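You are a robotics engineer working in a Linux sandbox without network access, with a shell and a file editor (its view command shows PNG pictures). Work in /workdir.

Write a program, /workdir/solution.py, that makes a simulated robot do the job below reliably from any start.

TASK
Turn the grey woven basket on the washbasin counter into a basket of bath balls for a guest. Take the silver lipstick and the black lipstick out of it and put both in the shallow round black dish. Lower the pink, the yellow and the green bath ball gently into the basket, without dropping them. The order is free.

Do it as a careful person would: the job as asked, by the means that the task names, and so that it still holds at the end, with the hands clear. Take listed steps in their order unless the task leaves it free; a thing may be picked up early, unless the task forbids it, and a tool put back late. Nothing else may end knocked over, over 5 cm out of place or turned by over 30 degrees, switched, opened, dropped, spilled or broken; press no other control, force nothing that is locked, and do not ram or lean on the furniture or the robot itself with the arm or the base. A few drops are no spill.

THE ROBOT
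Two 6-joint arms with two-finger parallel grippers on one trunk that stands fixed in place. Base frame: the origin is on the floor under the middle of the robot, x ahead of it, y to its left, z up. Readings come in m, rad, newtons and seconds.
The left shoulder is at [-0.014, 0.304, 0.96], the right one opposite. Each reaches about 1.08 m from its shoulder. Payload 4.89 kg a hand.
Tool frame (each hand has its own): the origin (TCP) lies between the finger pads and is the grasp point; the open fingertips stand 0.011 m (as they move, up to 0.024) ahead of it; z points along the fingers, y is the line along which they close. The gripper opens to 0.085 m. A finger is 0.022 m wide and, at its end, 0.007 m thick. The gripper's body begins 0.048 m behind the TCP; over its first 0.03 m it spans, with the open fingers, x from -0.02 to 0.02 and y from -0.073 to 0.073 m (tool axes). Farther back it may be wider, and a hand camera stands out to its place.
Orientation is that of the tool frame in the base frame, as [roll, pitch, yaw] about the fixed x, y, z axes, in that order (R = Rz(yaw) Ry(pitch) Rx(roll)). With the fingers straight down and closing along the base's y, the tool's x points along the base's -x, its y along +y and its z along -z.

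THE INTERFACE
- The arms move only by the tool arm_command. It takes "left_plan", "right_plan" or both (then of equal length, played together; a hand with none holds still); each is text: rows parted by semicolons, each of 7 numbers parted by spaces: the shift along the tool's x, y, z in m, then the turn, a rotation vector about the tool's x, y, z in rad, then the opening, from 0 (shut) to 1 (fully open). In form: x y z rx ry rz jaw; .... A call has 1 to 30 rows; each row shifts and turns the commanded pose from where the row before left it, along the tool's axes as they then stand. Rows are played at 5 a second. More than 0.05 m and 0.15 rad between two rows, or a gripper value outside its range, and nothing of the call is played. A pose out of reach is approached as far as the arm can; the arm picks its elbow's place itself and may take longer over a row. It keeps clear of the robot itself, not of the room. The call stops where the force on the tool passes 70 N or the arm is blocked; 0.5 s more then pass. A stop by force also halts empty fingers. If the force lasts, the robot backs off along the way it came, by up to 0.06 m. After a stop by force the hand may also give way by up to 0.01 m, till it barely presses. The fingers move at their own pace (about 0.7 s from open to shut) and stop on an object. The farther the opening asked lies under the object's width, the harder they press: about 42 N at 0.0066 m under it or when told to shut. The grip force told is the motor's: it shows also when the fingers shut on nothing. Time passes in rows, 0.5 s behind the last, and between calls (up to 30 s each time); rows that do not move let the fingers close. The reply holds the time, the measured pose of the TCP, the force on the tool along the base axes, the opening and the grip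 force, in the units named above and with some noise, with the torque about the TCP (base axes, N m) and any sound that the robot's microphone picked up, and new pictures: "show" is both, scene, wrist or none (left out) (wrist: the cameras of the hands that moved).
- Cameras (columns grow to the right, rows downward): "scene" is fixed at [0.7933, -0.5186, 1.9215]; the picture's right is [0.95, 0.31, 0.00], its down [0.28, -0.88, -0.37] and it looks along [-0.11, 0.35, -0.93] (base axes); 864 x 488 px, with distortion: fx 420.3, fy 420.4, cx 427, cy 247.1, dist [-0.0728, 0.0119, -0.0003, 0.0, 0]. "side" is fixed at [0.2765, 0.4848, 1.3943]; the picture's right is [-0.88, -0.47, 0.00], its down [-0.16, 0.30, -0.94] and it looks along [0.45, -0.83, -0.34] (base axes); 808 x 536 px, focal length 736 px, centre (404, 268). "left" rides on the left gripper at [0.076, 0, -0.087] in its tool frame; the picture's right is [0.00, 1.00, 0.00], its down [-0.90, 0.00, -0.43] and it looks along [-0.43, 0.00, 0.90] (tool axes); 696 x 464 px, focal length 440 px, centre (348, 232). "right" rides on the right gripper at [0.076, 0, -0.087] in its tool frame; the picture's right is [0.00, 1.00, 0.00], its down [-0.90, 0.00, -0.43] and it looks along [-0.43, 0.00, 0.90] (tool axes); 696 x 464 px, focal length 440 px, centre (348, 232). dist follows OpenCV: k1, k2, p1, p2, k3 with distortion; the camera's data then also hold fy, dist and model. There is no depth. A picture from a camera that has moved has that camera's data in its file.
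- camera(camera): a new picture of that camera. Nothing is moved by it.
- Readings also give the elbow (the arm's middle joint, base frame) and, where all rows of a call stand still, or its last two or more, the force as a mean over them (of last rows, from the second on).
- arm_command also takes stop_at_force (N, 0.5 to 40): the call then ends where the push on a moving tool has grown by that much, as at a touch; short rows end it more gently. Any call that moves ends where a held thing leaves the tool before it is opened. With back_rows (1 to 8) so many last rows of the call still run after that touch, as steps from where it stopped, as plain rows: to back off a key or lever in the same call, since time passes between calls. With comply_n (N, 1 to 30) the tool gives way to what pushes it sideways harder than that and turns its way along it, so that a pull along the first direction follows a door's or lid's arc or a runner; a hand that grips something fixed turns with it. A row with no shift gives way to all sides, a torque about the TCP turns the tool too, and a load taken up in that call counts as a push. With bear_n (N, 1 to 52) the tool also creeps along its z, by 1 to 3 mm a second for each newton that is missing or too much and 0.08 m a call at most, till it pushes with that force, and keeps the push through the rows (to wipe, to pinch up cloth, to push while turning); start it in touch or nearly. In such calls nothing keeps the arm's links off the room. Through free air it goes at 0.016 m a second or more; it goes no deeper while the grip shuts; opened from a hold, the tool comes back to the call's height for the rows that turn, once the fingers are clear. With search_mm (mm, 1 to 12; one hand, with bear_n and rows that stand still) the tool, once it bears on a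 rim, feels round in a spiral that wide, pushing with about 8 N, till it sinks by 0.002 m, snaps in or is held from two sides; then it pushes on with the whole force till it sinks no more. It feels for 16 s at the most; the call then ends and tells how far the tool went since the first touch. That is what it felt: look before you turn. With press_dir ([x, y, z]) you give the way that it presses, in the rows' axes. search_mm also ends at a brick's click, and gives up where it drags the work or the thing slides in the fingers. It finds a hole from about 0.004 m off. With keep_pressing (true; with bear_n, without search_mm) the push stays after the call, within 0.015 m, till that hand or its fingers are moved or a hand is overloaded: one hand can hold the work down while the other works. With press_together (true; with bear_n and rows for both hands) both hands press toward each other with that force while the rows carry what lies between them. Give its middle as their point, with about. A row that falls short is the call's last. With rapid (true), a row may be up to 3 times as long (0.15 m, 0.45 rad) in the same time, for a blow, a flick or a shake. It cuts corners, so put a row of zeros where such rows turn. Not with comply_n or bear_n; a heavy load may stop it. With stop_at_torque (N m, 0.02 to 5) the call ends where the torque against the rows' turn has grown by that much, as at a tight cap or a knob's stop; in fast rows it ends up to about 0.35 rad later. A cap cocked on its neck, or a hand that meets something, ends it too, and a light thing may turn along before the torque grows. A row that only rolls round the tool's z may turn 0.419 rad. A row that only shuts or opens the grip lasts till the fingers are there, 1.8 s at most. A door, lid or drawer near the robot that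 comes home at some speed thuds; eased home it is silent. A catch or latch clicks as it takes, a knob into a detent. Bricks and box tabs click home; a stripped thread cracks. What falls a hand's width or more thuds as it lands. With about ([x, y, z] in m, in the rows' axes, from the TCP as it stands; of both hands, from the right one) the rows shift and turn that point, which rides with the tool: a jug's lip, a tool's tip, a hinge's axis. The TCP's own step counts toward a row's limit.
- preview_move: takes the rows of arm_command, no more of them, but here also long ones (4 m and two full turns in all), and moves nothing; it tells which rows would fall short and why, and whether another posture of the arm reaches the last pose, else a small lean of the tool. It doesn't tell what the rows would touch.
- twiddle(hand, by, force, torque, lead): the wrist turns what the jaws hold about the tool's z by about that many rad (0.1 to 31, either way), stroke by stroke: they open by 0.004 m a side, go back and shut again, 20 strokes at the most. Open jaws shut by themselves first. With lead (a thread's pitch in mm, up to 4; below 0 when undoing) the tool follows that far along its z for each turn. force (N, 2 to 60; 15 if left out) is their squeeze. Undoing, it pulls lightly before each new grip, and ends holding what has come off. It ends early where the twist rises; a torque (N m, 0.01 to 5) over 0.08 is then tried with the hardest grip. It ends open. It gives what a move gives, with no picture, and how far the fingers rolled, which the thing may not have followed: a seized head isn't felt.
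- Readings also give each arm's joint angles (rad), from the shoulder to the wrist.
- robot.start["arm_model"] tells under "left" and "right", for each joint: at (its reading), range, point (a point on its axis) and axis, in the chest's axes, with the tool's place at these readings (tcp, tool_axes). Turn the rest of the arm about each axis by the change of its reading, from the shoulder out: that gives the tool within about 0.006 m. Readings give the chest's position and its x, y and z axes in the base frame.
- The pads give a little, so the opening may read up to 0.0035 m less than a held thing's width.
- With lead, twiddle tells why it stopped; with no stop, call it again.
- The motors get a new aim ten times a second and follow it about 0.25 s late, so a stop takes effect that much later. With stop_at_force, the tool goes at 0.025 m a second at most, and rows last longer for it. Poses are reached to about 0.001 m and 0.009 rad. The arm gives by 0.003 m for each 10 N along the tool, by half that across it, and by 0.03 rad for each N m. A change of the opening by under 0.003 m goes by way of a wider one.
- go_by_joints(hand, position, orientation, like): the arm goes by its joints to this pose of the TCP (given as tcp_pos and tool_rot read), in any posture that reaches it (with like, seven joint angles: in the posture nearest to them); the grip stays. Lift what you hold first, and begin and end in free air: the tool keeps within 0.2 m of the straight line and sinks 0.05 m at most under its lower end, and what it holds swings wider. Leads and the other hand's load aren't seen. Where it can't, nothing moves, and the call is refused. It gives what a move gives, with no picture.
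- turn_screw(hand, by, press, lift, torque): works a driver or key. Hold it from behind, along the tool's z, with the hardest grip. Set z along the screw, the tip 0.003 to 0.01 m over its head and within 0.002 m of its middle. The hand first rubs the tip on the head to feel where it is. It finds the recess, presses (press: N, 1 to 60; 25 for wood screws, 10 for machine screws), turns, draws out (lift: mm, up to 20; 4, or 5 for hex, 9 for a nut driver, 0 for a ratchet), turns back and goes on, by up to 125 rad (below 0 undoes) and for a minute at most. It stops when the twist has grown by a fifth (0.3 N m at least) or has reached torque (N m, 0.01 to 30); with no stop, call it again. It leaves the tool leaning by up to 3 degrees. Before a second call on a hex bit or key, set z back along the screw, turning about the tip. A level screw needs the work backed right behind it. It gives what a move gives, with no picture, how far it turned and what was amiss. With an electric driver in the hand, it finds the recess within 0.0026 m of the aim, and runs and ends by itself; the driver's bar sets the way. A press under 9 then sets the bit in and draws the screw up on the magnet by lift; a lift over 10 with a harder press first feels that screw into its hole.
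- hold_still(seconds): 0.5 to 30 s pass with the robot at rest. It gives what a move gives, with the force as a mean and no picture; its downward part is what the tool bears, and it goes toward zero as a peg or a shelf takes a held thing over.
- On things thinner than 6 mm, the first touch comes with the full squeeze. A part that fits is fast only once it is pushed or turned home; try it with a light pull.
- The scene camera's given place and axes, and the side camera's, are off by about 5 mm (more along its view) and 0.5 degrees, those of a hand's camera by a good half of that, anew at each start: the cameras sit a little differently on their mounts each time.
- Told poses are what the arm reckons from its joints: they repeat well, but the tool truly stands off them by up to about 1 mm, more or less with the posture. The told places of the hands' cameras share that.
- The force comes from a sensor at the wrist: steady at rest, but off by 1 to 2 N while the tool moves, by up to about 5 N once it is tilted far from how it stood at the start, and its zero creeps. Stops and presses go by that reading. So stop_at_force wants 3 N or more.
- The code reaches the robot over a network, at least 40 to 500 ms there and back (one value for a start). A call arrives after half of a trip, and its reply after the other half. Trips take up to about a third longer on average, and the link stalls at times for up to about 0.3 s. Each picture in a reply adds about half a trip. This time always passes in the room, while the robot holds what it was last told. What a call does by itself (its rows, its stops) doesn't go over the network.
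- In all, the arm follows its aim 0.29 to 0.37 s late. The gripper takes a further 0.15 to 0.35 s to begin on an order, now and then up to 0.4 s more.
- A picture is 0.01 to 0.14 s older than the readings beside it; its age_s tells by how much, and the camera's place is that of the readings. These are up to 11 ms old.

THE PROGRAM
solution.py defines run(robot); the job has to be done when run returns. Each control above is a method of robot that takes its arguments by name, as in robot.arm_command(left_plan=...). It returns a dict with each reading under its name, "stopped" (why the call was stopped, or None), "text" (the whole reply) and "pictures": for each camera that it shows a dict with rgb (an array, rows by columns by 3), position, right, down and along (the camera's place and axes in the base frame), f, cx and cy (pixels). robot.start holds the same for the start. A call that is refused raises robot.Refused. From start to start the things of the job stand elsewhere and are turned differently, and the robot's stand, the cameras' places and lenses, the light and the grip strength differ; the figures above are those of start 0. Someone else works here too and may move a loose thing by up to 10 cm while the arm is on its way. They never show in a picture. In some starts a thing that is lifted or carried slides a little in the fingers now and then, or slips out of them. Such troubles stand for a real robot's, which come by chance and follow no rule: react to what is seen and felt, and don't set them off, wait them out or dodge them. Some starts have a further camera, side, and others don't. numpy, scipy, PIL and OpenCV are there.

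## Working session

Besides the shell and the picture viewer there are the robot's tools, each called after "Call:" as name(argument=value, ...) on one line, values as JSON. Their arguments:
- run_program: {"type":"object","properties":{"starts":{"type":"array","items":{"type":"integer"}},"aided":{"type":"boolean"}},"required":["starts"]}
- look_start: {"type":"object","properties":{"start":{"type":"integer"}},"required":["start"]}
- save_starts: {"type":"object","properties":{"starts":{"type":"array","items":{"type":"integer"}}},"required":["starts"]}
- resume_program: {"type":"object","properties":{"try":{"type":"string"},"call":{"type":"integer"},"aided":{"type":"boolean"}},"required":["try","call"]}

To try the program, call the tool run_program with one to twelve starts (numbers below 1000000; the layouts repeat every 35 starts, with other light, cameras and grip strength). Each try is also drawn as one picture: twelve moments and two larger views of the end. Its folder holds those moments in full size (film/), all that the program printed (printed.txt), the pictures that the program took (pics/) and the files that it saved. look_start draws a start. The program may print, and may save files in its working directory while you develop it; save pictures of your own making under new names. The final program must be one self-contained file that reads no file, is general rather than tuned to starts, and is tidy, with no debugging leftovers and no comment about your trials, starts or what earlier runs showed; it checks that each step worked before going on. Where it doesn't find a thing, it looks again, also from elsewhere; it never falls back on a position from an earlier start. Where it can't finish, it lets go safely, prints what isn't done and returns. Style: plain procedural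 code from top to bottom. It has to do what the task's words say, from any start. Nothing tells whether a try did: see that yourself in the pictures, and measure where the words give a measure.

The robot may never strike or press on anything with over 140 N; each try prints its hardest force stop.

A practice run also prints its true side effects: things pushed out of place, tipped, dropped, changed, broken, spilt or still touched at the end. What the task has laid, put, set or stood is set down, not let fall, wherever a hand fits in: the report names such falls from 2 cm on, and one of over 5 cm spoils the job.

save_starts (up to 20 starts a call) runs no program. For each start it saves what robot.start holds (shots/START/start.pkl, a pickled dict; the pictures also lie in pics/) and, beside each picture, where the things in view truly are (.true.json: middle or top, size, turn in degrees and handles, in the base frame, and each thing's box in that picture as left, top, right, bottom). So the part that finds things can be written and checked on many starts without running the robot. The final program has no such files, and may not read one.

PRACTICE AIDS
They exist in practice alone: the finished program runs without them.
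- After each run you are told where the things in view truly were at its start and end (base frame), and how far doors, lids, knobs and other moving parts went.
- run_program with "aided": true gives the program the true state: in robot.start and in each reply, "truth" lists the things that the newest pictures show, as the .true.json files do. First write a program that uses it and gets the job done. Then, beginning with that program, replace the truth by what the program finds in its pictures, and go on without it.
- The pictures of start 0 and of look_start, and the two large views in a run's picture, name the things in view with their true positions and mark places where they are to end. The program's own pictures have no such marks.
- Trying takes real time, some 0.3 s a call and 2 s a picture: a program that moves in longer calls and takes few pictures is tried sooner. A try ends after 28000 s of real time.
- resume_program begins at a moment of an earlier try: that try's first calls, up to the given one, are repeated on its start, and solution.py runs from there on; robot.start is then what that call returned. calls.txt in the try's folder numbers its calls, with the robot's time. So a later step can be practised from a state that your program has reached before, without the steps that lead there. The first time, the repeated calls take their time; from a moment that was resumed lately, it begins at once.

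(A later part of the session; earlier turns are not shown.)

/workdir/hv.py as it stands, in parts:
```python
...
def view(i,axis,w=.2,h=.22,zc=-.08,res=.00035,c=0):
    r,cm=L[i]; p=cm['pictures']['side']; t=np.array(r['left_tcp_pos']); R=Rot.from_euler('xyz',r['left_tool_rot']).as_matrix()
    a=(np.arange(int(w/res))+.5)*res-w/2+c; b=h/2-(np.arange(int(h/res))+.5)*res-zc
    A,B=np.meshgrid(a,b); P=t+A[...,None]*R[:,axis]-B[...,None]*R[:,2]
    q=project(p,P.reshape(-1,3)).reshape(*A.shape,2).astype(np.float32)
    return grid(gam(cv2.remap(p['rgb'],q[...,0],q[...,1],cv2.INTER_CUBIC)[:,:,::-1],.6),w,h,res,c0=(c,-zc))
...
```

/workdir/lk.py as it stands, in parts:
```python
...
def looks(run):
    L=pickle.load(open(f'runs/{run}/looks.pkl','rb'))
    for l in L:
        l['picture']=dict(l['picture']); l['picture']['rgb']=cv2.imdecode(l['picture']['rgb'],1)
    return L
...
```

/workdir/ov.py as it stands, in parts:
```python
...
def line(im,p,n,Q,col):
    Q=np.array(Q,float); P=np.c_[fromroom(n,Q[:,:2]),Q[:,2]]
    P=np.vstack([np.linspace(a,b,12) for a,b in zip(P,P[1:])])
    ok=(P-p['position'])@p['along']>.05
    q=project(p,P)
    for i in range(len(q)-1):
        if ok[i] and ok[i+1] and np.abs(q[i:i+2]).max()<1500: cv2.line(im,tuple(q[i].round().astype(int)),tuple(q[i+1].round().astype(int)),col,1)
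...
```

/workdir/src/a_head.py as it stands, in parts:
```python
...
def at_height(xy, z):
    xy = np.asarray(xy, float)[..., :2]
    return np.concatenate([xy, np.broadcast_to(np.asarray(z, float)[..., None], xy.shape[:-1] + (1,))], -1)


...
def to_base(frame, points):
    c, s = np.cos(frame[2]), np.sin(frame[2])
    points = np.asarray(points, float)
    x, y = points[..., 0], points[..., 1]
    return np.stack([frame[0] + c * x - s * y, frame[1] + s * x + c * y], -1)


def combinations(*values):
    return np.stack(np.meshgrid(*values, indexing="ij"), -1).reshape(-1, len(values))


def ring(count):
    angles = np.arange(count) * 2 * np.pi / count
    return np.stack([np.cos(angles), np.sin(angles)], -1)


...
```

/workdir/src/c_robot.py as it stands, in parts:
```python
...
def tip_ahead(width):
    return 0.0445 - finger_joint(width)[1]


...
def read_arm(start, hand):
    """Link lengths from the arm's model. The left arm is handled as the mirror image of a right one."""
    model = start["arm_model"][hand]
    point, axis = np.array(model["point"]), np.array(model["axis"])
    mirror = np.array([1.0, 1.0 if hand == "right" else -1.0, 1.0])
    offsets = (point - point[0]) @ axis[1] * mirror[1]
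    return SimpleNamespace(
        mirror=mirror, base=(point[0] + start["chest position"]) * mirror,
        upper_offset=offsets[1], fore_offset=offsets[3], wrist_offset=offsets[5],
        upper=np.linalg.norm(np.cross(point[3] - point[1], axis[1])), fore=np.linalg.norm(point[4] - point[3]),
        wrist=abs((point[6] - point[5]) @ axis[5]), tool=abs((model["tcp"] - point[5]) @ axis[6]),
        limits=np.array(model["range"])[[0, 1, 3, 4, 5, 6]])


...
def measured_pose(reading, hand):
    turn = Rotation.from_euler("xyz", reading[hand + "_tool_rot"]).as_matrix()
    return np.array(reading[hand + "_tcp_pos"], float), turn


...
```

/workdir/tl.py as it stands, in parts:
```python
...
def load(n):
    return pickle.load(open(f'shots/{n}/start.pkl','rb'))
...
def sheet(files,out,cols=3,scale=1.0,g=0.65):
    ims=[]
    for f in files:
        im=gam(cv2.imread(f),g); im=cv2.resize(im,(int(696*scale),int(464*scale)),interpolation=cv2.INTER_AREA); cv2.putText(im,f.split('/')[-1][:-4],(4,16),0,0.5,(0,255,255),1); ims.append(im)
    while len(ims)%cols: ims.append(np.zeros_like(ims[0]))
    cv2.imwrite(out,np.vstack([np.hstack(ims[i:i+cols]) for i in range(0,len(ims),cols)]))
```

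View /workdir/v/p.png

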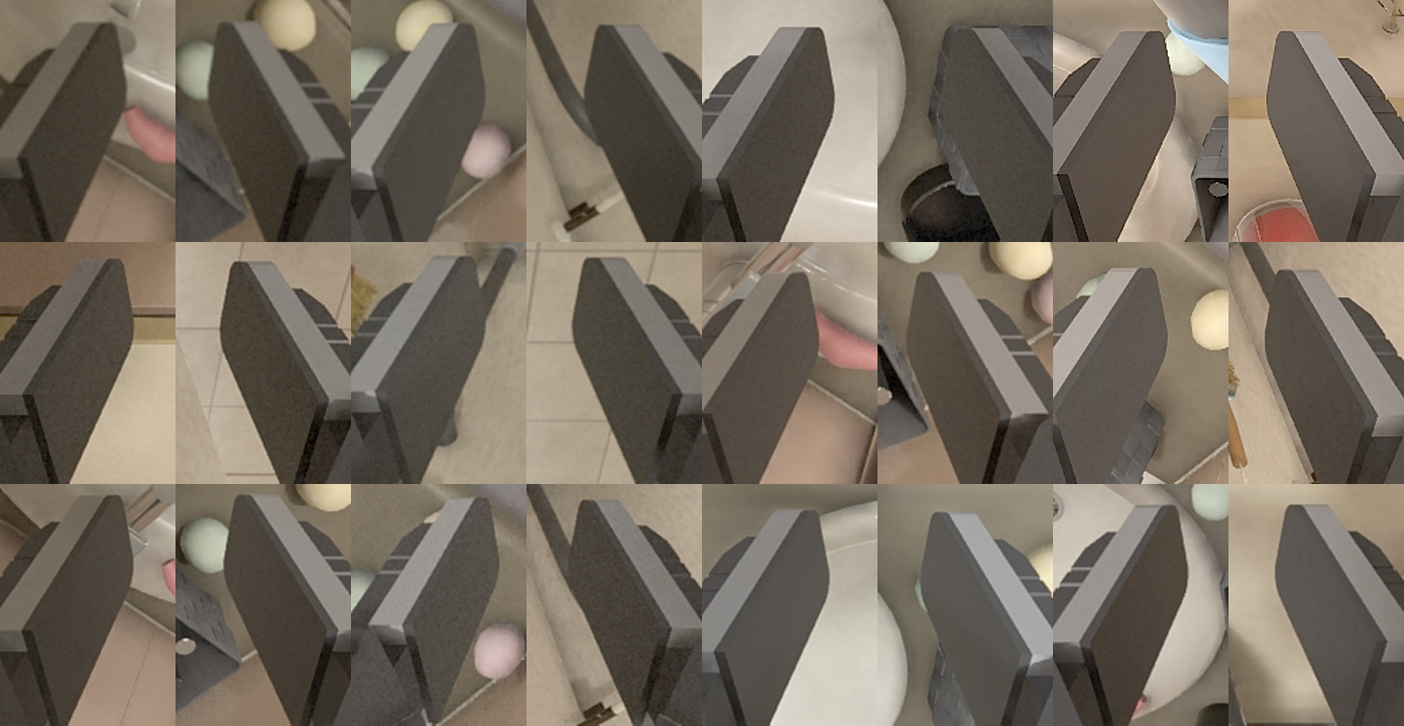

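View /workdir/v/p2.png

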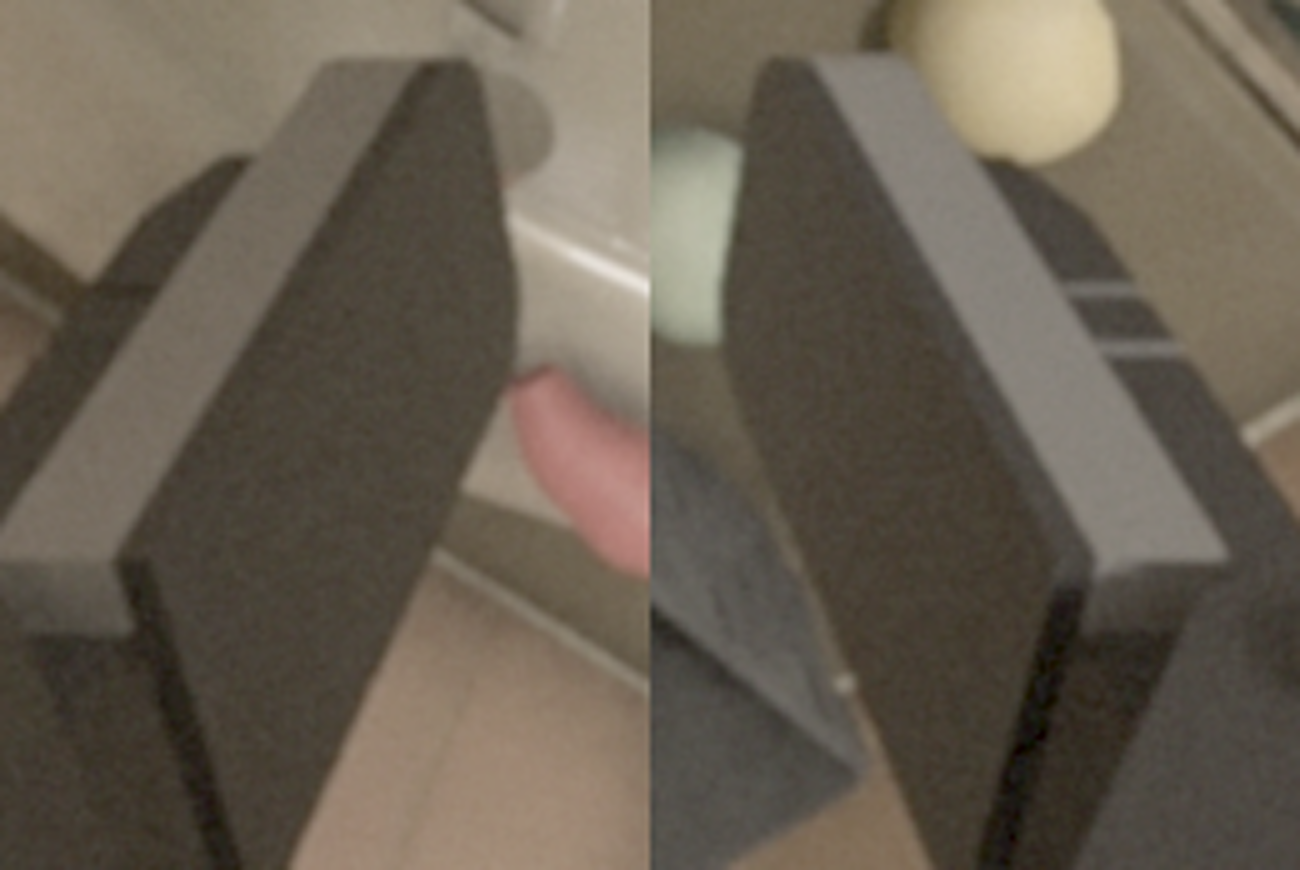

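```bash
cd /workdir; cat > e1.py <<'EOF'
import numpy as np, cv2, tl, lk, sys
def edges(rgb,c=30,sig=1.2,k=3.0):
    colour=cv2.GaussianBlur(np.log(rgb.astype(np.float32)+c),(0,0),sig)
    slope=(cv2.Sobel(colour,-1,1,0)+1j*cv2.Sobel(colour,-1,0,1))/8
    d=np.mean(slope**2,-1)
    g=np.sqrt(d)
    noise=np.median(abs(g))
    eps=max(k*noise,0.010)
    s=g/eps*100
    thin=cv2.Canny(s.real.astype(np.int16),s.imag.astype(np.int16),50,100,L2gradient=True)>0
    return thin*d/(abs(d)+eps**2),noise
ims=[]
for run,sel in (('010_start12',(0,1,5,17)),('009_start2',(0,1,4)),('010_start21',(0,1,5)),('010_start7',(0,1))):
    L=lk.looks(run)
    for i in sel:
        rgb=L[i]['picture']['rgb']; f,n=edges(rgb); print(run,i,n)
        a=tl.gam(rgb,0.6); b=np.repeat((255-255*abs(f)).astype(np.uint8)[...,None],3,-1)
        ims.append(np.hstack([a[:330,100:600],b[:330,100:600]]))
lk.sheet([cv2.resize(i,None,fx=.75,fy=.75,interpolation=cv2.INTER_AREA) for i in ims],'v/e1.png',2)
EOF
python3 e1.py
```

```text
010_start12 0 0.009853262
010_start12 1 0.011405103
010_start12 5 0.00973705
010_start12 17 0.008235788
009_start2 0 0.007267247
009_start2 1 0.006497328
009_start2 4 0.006790261
010_start21 0 0.0068555763
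010_start21 1 0.007801661
010_start21 5 0.0073594865
010_start7 0 0.008488789
010_start7 1 0.00877605
```

View /workdir/v/e1.png

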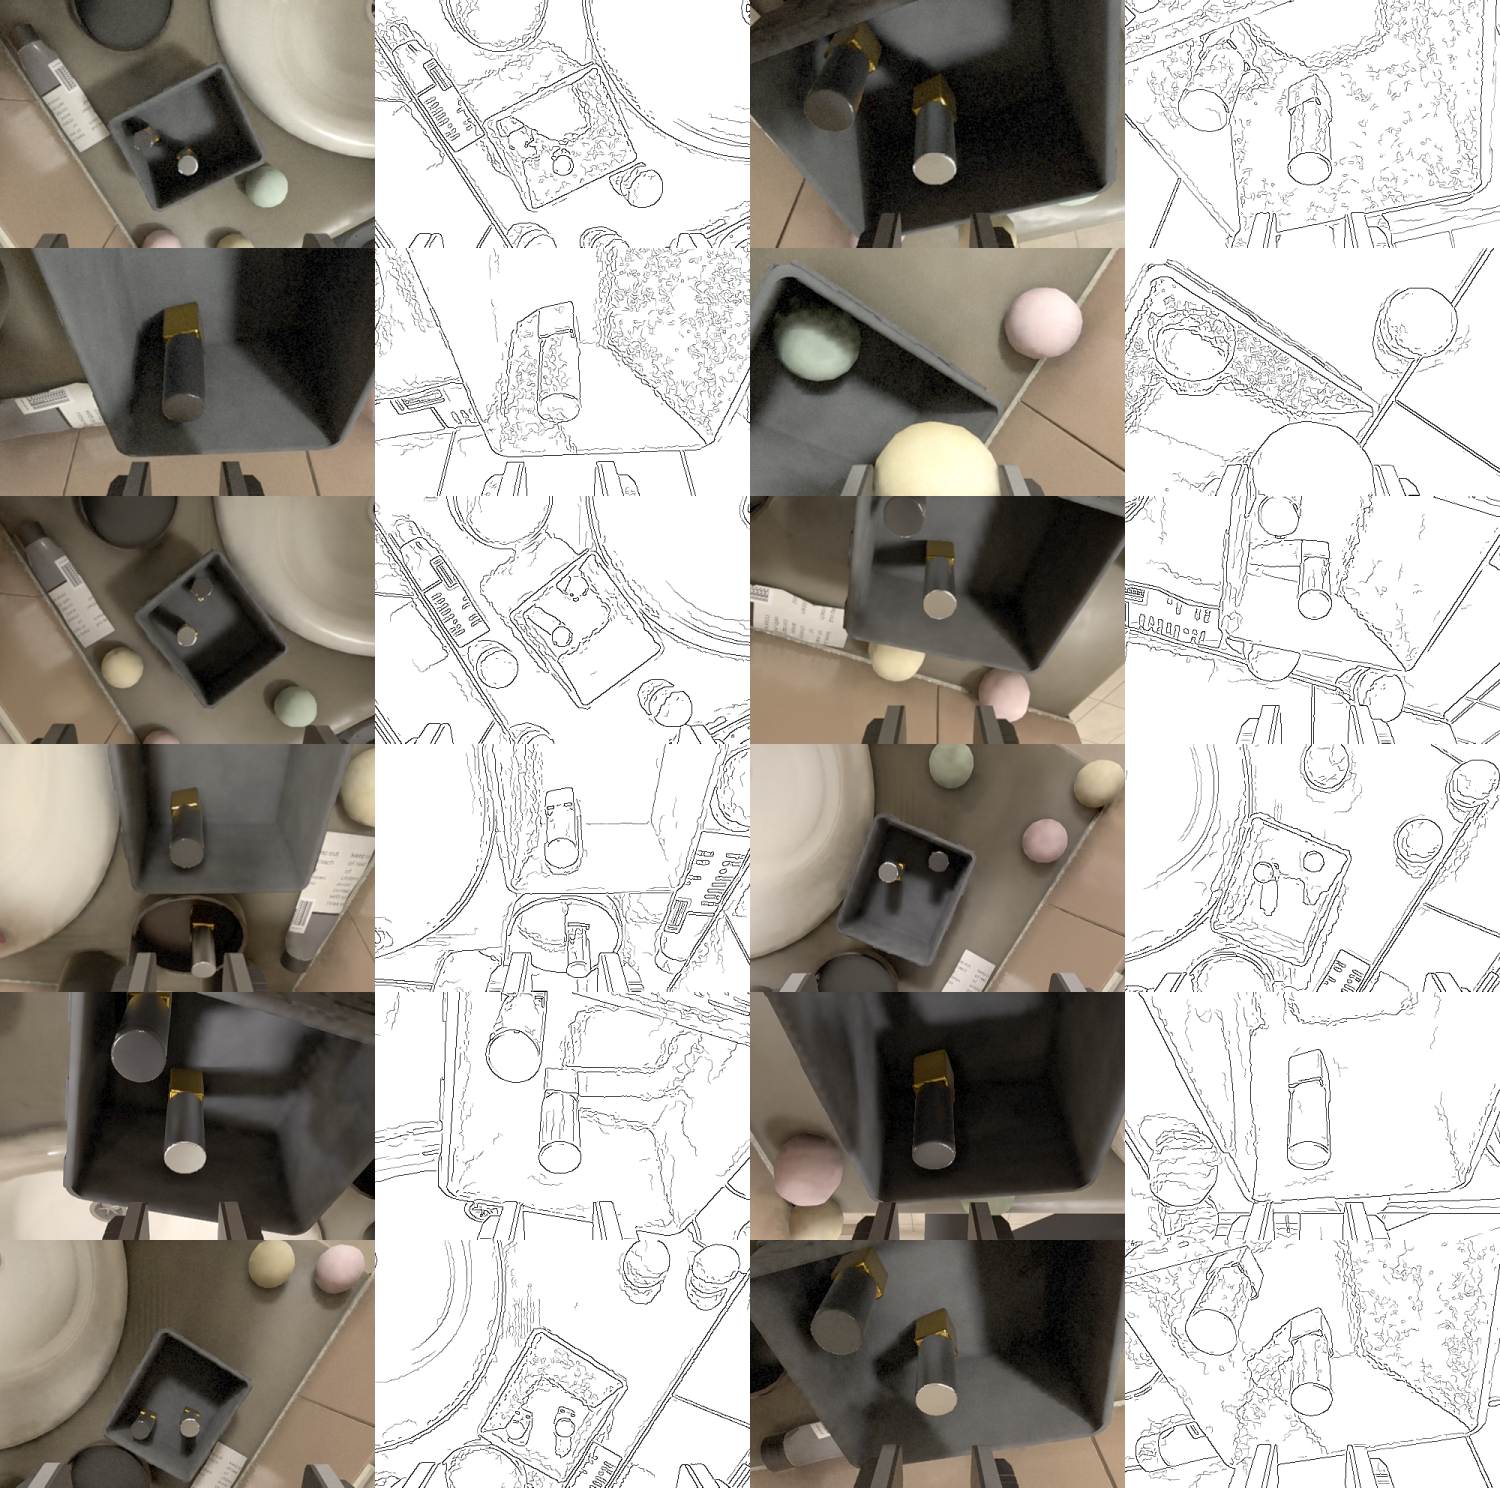

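```bash
cd /workdir; cat > src/b1_match.py <<'EOF'


# ---------------------------------------------------------------- matching outlines to pictures

def read_view(picture, shift=(0, 0, 0)):
    """A picture made ready for matching. Pixels are complex numbers, and edges carry twice their angle."""
    axes = np.array([picture["right"], picture["down"], picture["along"]]).T
    rgb = picture["rgb"].astype(np.float32)
    slopes = []
    for blur in (1.2, 4.0):
        smooth = cv2.GaussianBlur(np.log(rgb + 70), (0, 0), blur)
        slopes.append((cv2.Sobel(smooth, -1, 1, 0) + 1j * cv2.Sobel(smooth, -1, 0, 1)) / 8)
    slope = np.sqrt(np.mean(slopes[0] ** 2, -1)) + 1e-9
    faint = max(2.0 * np.median(np.abs(slope)), 0.004)
    ridges = cv2.Canny(*((100 * part / faint).astype(np.int16) for part in (slope.real, slope.imag)), 80, 80, L2gradient=True)
    crisp = np.maximum(np.mean((slopes[0] - slopes[1]) * slopes[0].conj(), -1).real / np.abs(slope), 0)
    edges = (ridges > 0) * crisp ** 2 / (crisp ** 2 + faint ** 2) * (slope / np.abs(slope)) ** 2
    parts = np.dstack([edges.real, edges.imag]).astype(np.float32)
    seen = np.zeros(rgb.shape[:2], np.uint8)
    seen[3:-3, 3:-3] = 1
    return SimpleNamespace(
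        position=picture["position"] + axes @ shift, axes=axes, focal=picture["f"],
        centre=picture["cx"] + 1j * picture["cy"], bend=np.zeros(2) if picture.get("dist") is None else picture["dist"][:2],
        edges={blur: (cv2.GaussianBlur(parts, (0, 0), blur) * 2.5 * blur).view(np.complex64)[..., 0] for blur in BLURS},
        colour=np.log(cv2.GaussianBlur(rgb, (0, 0), 1.5) + 4), seen=seen)


def pixels(view, points):
    local = (np.asarray(points, np.float32) - view.position.astype(np.float32)) @ view.axes.astype(np.float32)
    spot = (local[..., 0] + np.complex64(1j) * local[..., 1]) / np.maximum(local[..., 2], 0.001)
    square = np.minimum(np.abs(spot) ** 2, 3)
    return spot * (view.focal * (1 + square * (view.bend[0] + square * view.bend[1]))) + view.centre


def sample(image, spots):
    rows = np.clip(spots.imag + 0.5, 0, image.shape[0] - 1).astype(np.int32)
    return image[rows, np.clip(spots.real + 0.5, 0, image.shape[1] - 1).astype(np.int32)]


def pieces(*lines):
    """Cut lines, each given by its points, into straight pieces: an array of piece, end and coordinate."""
    return np.concatenate([np.stack([line[..., :-1, :], line[..., 1:, :]], -2) for line in lines], -3)


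def circle(radii, count):
    return (radii * ring(count))[np.arange(count + 1) % count]


def match(view, outlines, blur, open_to=None):
    """For many outlines: how well the parts in view lie on edges (1 at best), and what share is in view."""
    ends = pixels(view, outlines)
    middle, along = (ends[..., 0] + ends[..., 1]) / 2, ends[..., 1] - ends[..., 0]
    length = np.minimum(np.abs(along), view.focal) + 1e-6
    agreement = -(sample(view.edges[blur], middle) * (along.conj() / length) ** 2).real
    seen = sample(view.seen, middle) * length
    if open_to:
        seen *= open_to(outlines.mean(-2))
    whole = length.sum(-1)
    return np.sum(np.clip(agreement, -0.5, 1) * seen, -1) / (seen.sum(-1) + 0.1 * whole), seen.sum(-1) / whole


def fit(view, shape, seeds, steps, pixel, keep=1, open_to=None, pull=0.0):
    """Find the poses in which a shape fits the picture, best first, as rows of pose, score and share in view.

    The best few seeds are improved in ever finer steps. pixel is the size in the picture of the first steps,
    and pull holds a pose near its seed in directions that the picture leaves open.
    """
    def scores(poses, size):
        blur = min(BLURS, key=lambda value: abs(np.log(value / (0.6 * size))))
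        parts = [match(view, shape(part), blur, open_to) for part in np.array_split(poses, len(poses) // 2000 + 1)]
        return np.concatenate(parts, 1)

    seeds, steps, chosen = np.atleast_2d(seeds), np.asarray(steps), []
    score = scores(seeds, pixel)[0]
    while len(chosen) < keep and score.max() > -1:
        chosen.append(seeds[np.argmax(score)])
        score[np.all(np.abs(seeds - chosen[-1]) <= 2.5 * steps + 1e-9, -1)] = -1
    chosen = poses = np.array(chosen)
    moves = combinations(*([0, -1, 1] if step else [0] for step in steps)) * steps
    for scale in np.repeat(0.5 ** np.arange(max(np.log2(pixel), 0) + 2), 3):
        near = poses[:, None] + scale * moves
        score = scores(near.reshape(-1, len(steps)), scale * pixel)[0].reshape(len(poses), -1)
        score -= pull * np.sum(((near - chosen[:, None]) / np.maximum(steps, 1e-9)) ** 2, -1)
        poses = near[np.arange(len(poses)), np.argmax(score, 1)]
    score, share = scores(poses, 2.5)
    return [SimpleNamespace(pose=poses[row], score=score[row], share=share[row]) for row in np.argsort(-score)]


def moved_by(frames, outline):
    """An outline of local x, y and height, put in many frames (x, y, turn)."""
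    flat = to_base(frames.T[:, :, None, None], outline)
    return at_height(flat, outline[..., 2])
EOF
cat > vt.py <<'EOF'
import numpy as np, cv2, tl, lk, sys, time
BLURS=(1,1.6,3,6)
exec(open('src/a_head.py').read()); exec(open('src/c_robot.py').read()); exec(open('src/b1_match.py').read()); exec(open('src/z_table.py').read())
def draw(im,view,outline,col,sc=1):
    e=pixels(view,outline).reshape(-1,2)
    for a,b in e:
        if abs(a)<3000 and abs(b)<3000:
            m=(a+b)/2; a=m+(a-m)*.5; b=m+(b-m)*.5
            cv2.line(im,(int((a.real+.5)*sc*16-8),int((a.imag+.5)*sc*16-8)),(int((b.real+.5)*sc*16-8),int((b.imag+.5)*sc*16-8)),col,1,cv2.LINE_AA,4)
EOF
cat > t_pad.py <<'EOF'
from vt import *
def strip(g):
    x,y0,y1,z0,z1=g
    lines=[]
    for s in (1,-1):
        P=lambda y,z: np.array([x,s*y,z])
        lines+=[np.linspace(P(y0,z0+.001),P(y0,z1-.002),13),np.linspace(P(y1,z0+.001),P(y1,z1-.002),13),np.linspace(P(y0+.0008,z0),P(y1-.0008,z0),4),np.linspace(P(y0,z1),P(y1-.0008,z1),4)]
    return pieces(*lines)
tip=tip_ahead(0.085); print(tip)
g0=np.array([0.011,0.0425+0.0013,0.0425+0.0065,tip-0.0375,tip])
V=[]
for n in range(35):
    S=tl.load(n)
    for h in ('right','left'):
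        v=read_view(S['pictures'][h]); place,turn=measured_pose(S,h)
        v.position=(v.position-place)@turn; v.axes=turn.T@v.axes; V.append((n,h,v,S['pictures'][h]['rgb']))
print(V[0][2].position,V[0][2].axes)
for it in range(3):
    R=[]
    o=strip(g0)
    for n,h,v,_ in V:
        r=fit(v,lambda s:o-s[:,None,None,:],combinations(*[np.arange(-5,6)*.0015]*3),[.0015]*3,5,keep=4)
        R.append(np.r_[r[0].pose,r[0].score])
    R=np.array(R); print('mean',(R[:,:3].mean(0)*1000).round(2),'sd',(R[:,:3].std(0)*1000).round(2),'score',R[:,3].min(),R[:,3].mean())
    def cost(d):
        o=strip(g0+d*1e-3); return -np.mean([match(v,o-r[:3],1)[0] for (_,_,v,_),r in zip(V,R)])
    r=minimize(cost,np.zeros(5),method='Nelder-Mead',options=dict(initial_simplex=np.vstack([np.zeros(5),.4*np.eye(5)]),maxfev=250)); g0=g0+r.x*1e-3; print(g0.round(5),r.fun)
print(np.sort(R[:,3]).round(2))
ims=[]
for i in np.argsort(R[:,3])[:8]:
    n,h,v,rgb=V[i]; im=cv2.resize(tl.gam(rgb,.6),None,fx=2,fy=2,interpolation=cv2.INTER_CUBIC); draw(im,v,strip(g0)-R[i,:3],(255,0,0),2)
    ims.append(np.hstack([im[560:880,160:460],im[560:880,932:1232]]))
lk.sheet(ims,'v/p.png',2)
EOF
time python3 t_pad.py
```

```text
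0.011181557238286656
[ 0.07670016 -0.00029006 -0.08719989] [[-7.92653520e-04 -9.03199901e-01 -4.29099451e-01]
 [ 9.99999949e-01 -6.10077012e-04 -6.86392145e-04]
 [ 3.92653655e-04 -4.29099787e-01  9.03200355e-01]]
mean [-0.77  0.27  1.31] sd [1.98 1.93 3.1 ] score 0.617613451177846 0.7825955226629383
[ 0.01075  0.04404  0.04914 -0.02582  0.0105 ] -0.7796914025141274
mean [-0.76  0.27  0.95] sd [1.97 1.94 3.08] score 0.6344377324691016 0.8181185971113533
[ 0.01072  0.04407  0.04916 -0.02578  0.01055] -0.8068343226292493
mean [-0.76  0.27  0.97] sd [1.97 1.94 3.08] score 0.6346005847767904 0.8180200313528744
[ 0.01072  0.04407  0.04916 -0.02578  0.01055] -0.8064419205798086
[0.63 0.77 0.77 0.78 0.79 0.8  0.8  0.8  0.8  0.8  0.8  0.8  0.81 0.81
 0.81 0.81 0.81 0.81 0.81 0.81 0.81 0.81 0.81 0.81 0.82 0.82 0.82 0.82
 0.82 0.82 0.82 0.82 0.82 0.82 0.82 0.82 0.82 0.82 0.82 0.82 0.82 0.83
 0.83 0.83 0.83 0.83 0.83 0.83 0.83 0.83 0.83 0.83 0.83 0.83 0.83 0.83
 0.84 0.84 0.84 0.84 0.84 0.84 0.84 0.84 0.84 0.85 0.85 0.85 0.85 0.85]
real	0m13.253s
user	0m11.963s
sys	0m1.420s
```

View /workdir/v/p.png

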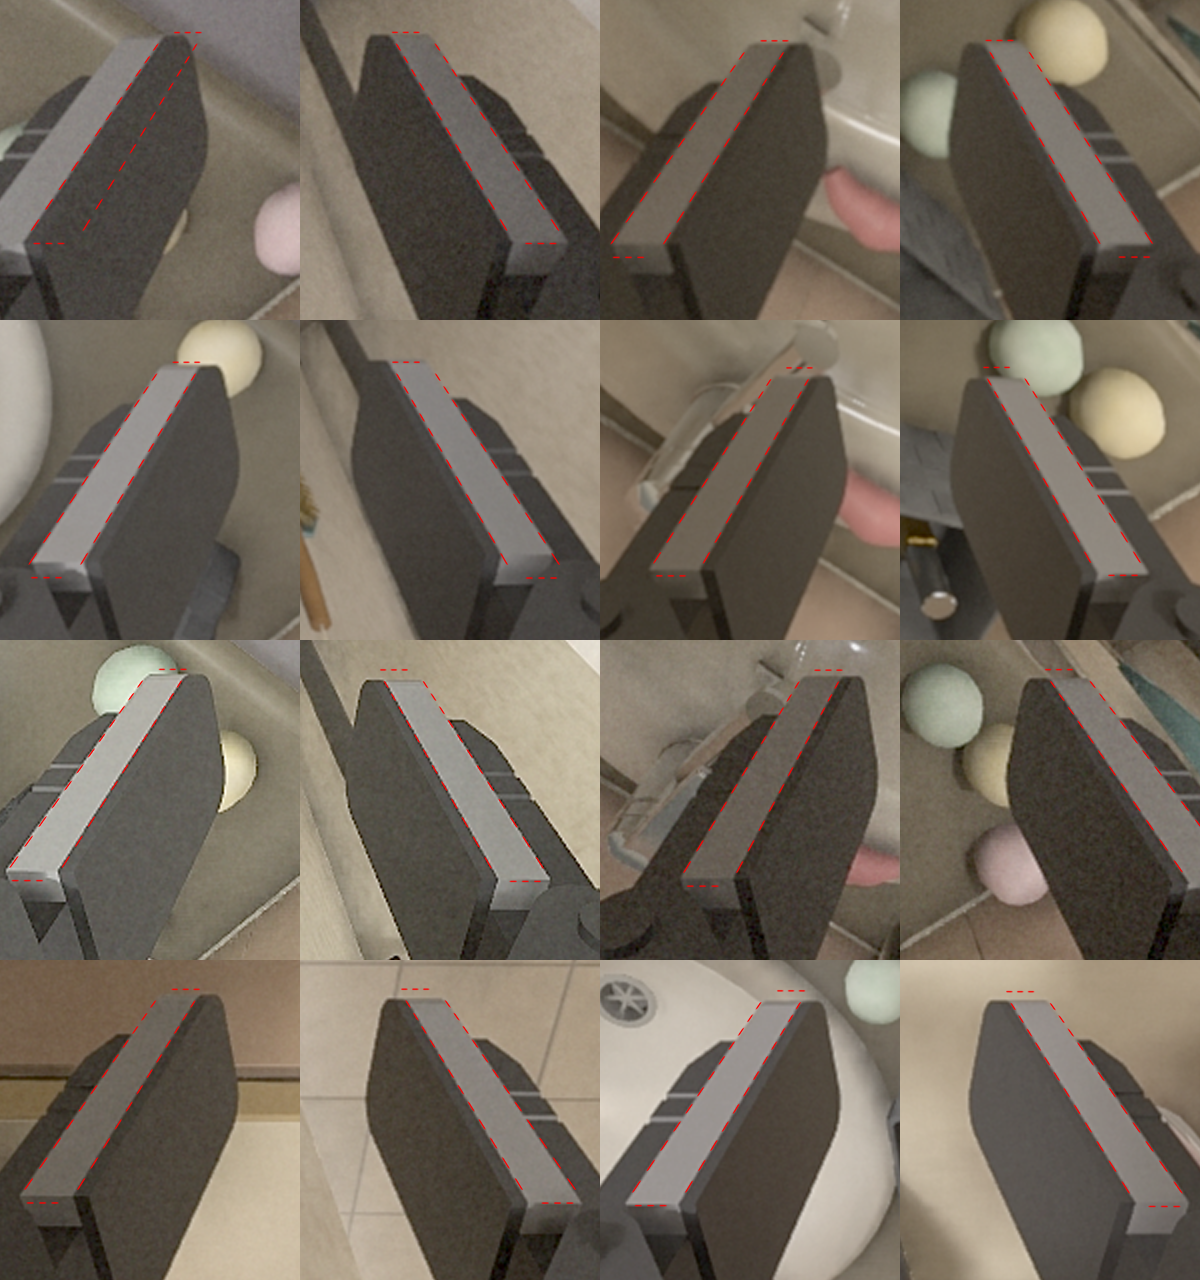

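```bash
cd /workdir; cat > t_pad.py <<'EOF'
from vt import *
def strip(g):
    x,y0,y1,z0,z1,yi,x2,z2=g
    lines=[]
    for s in (1,-1):
        P=lambda y,z,x=x: np.array([x,s*y,z])
        lines+=[np.linspace(P(y0,z0+.001),P(y0,z1-.002),9),np.linspace(P(y1,z0+.001),P(y1,z1-.002),9)]
        lines+=[np.linspace(P(y0+.0008,z0),P(y1-.0008,z0),3),np.linspace(P(y0-.001,z1),P(y1-.0008,z1),3)]*3
        lines+=[np.linspace(P(yi,z2,.007),P(yi,z2,-.007),5),np.linspace(P(yi,z2-.004,x2),P(yi,z0,x2),7)]
    return pieces(*lines)
g0=np.array([0.0113,0.044,0.0492,-0.026,0.009,0.0425,-0.011,0.011])
V=[]
for n in range(35):
    S=tl.load(n)
    for h in ('right','left'):
        v=read_view(S['pictures'][h]); place,turn=measured_pose(S,h)
        v.position=(v.position-place)@turn; v.axes=turn.T@v.axes; V.append((n,h,v,S['pictures'][h]['rgb']))
print(np.mean([v[2].position for v in V],0),np.std([v[2].position for v in V],0))
for it in range(5):
    R=[]
    o=strip(g0)
    for n,h,v,_ in V:
        r=fit(v,lambda s:o-s[:,None,None,:],combinations(*[np.arange(-7,8)*.0012]*3),[.0012]*3,4,keep=6)
        R.append(np.r_[r[0].pose,r[0].score,r[1].score])
    R=np.array(R); print('mean',(R[:,:3].mean(0)*1000).round(2),'sd',(R[:,:3].std(0)*1000).round(2),'score',R[:,3].min(),R[:,3].mean())
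    m=R[:,:3].mean(0); m[1]=0; R[:,:3]-=m; g0-=[m[0],0,0,m[2],m[2],0,m[0],m[2]]
    def cost(d,b):
        o=strip(g0+d*1e-3); return -np.mean([match(v,o-r[:3],b)[0] for (_,_,v,_),r in zip(V,R)])
    for k in list(range(1,8))*2:
        t=np.linspace(-1.5,1.5,31)/(1+it); c=[cost(np.eye(8)[k]*x,1.6) for x in t]; g0[k]+=t[np.argmin(c)]*1e-3
    print(g0.round(5),min(c))
print(np.sort(R[:,3]).round(2))
ims=[]
for i in np.argsort(R[:,3])[:8]:
    n,h,v,rgb=V[i]; im=cv2.resize(tl.gam(rgb,.6),None,fx=2,fy=2,interpolation=cv2.INTER_CUBIC); draw(im,v,strip(g0)-R[i,:3],(255,0,0),2)
    ims.append(np.hstack([im[560:880,160:460],im[560:880,932:1232]]))
lk.sheet(ims,'v/p.png',2)
EOF
time python3 t_pad.py
```

```text
[ 7.63294470e-02  2.94366152e-05 -8.68825156e-02] [0.00044886 0.00052457 0.00028344]
mean [-0.31  0.3   0.75] sd [2.   1.98 3.1 ] score 0.6432052312845188 0.725157599126785
[ 0.01161  0.0441   0.049   -0.02675  0.00745  0.0426  -0.01039  0.01105] -0.7595555431732629
mean [-0.01  0.31  0.06] sd [2.   1.99 3.1 ] score 0.6836794801425488 0.7672462217383712
[ 0.01162  0.0441   0.049   -0.02681  0.00739  0.0426  -0.01038  0.01099] -0.7672663564518687
mean [-0.01  0.3  -0.01] sd [2.01 1.99 3.14] score 0.6834663902271919 0.7671018570096488
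[ 0.01164  0.0441   0.049   -0.0268   0.0074   0.0426  -0.01036  0.011  ] -0.767109940909537
mean [ 0.01  0.3  -0.03] sd [2.01 1.98 3.17] score 0.648869518907692 0.7673914683345041
[ 0.01163  0.0441   0.049   -0.02677  0.00743  0.0426  -0.0104   0.01098] -0.7675651429847405
mean [-0.01  0.31  0.04] sd [1.99 1.99 3.11] score 0.6830928800282716 0.767693082653754
[ 0.01164  0.0441   0.04898 -0.02681  0.00739  0.0426  -0.01038  0.01094] -0.7676976868646948
[0.68 0.69 0.69 0.71 0.71 0.72 0.72 0.73 0.73 0.73 0.73 0.73 0.74 0.74
 0.74 0.74 0.74 0.74 0.75 0.75 0.75 0.75 0.75 0.75 0.75 0.76 0.76 0.76
 0.76 0.76 0.77 0.77 0.77 0.77 0.77 0.77 0.77 0.77 0.77 0.77 0.77 0.78
 0.78 0.78 0.78 0.78 0.78 0.78 0.78 0.78 0.79 0.79 0.79 0.8  0.8  0.8
 0.8  0.8  0.81 0.81 0.81 0.81 0.81 0.82 0.82 0.82 0.82 0.83 0.84 0.85]
real	0m32.490s
user	0m31.511s
sys	0m1.171s
```

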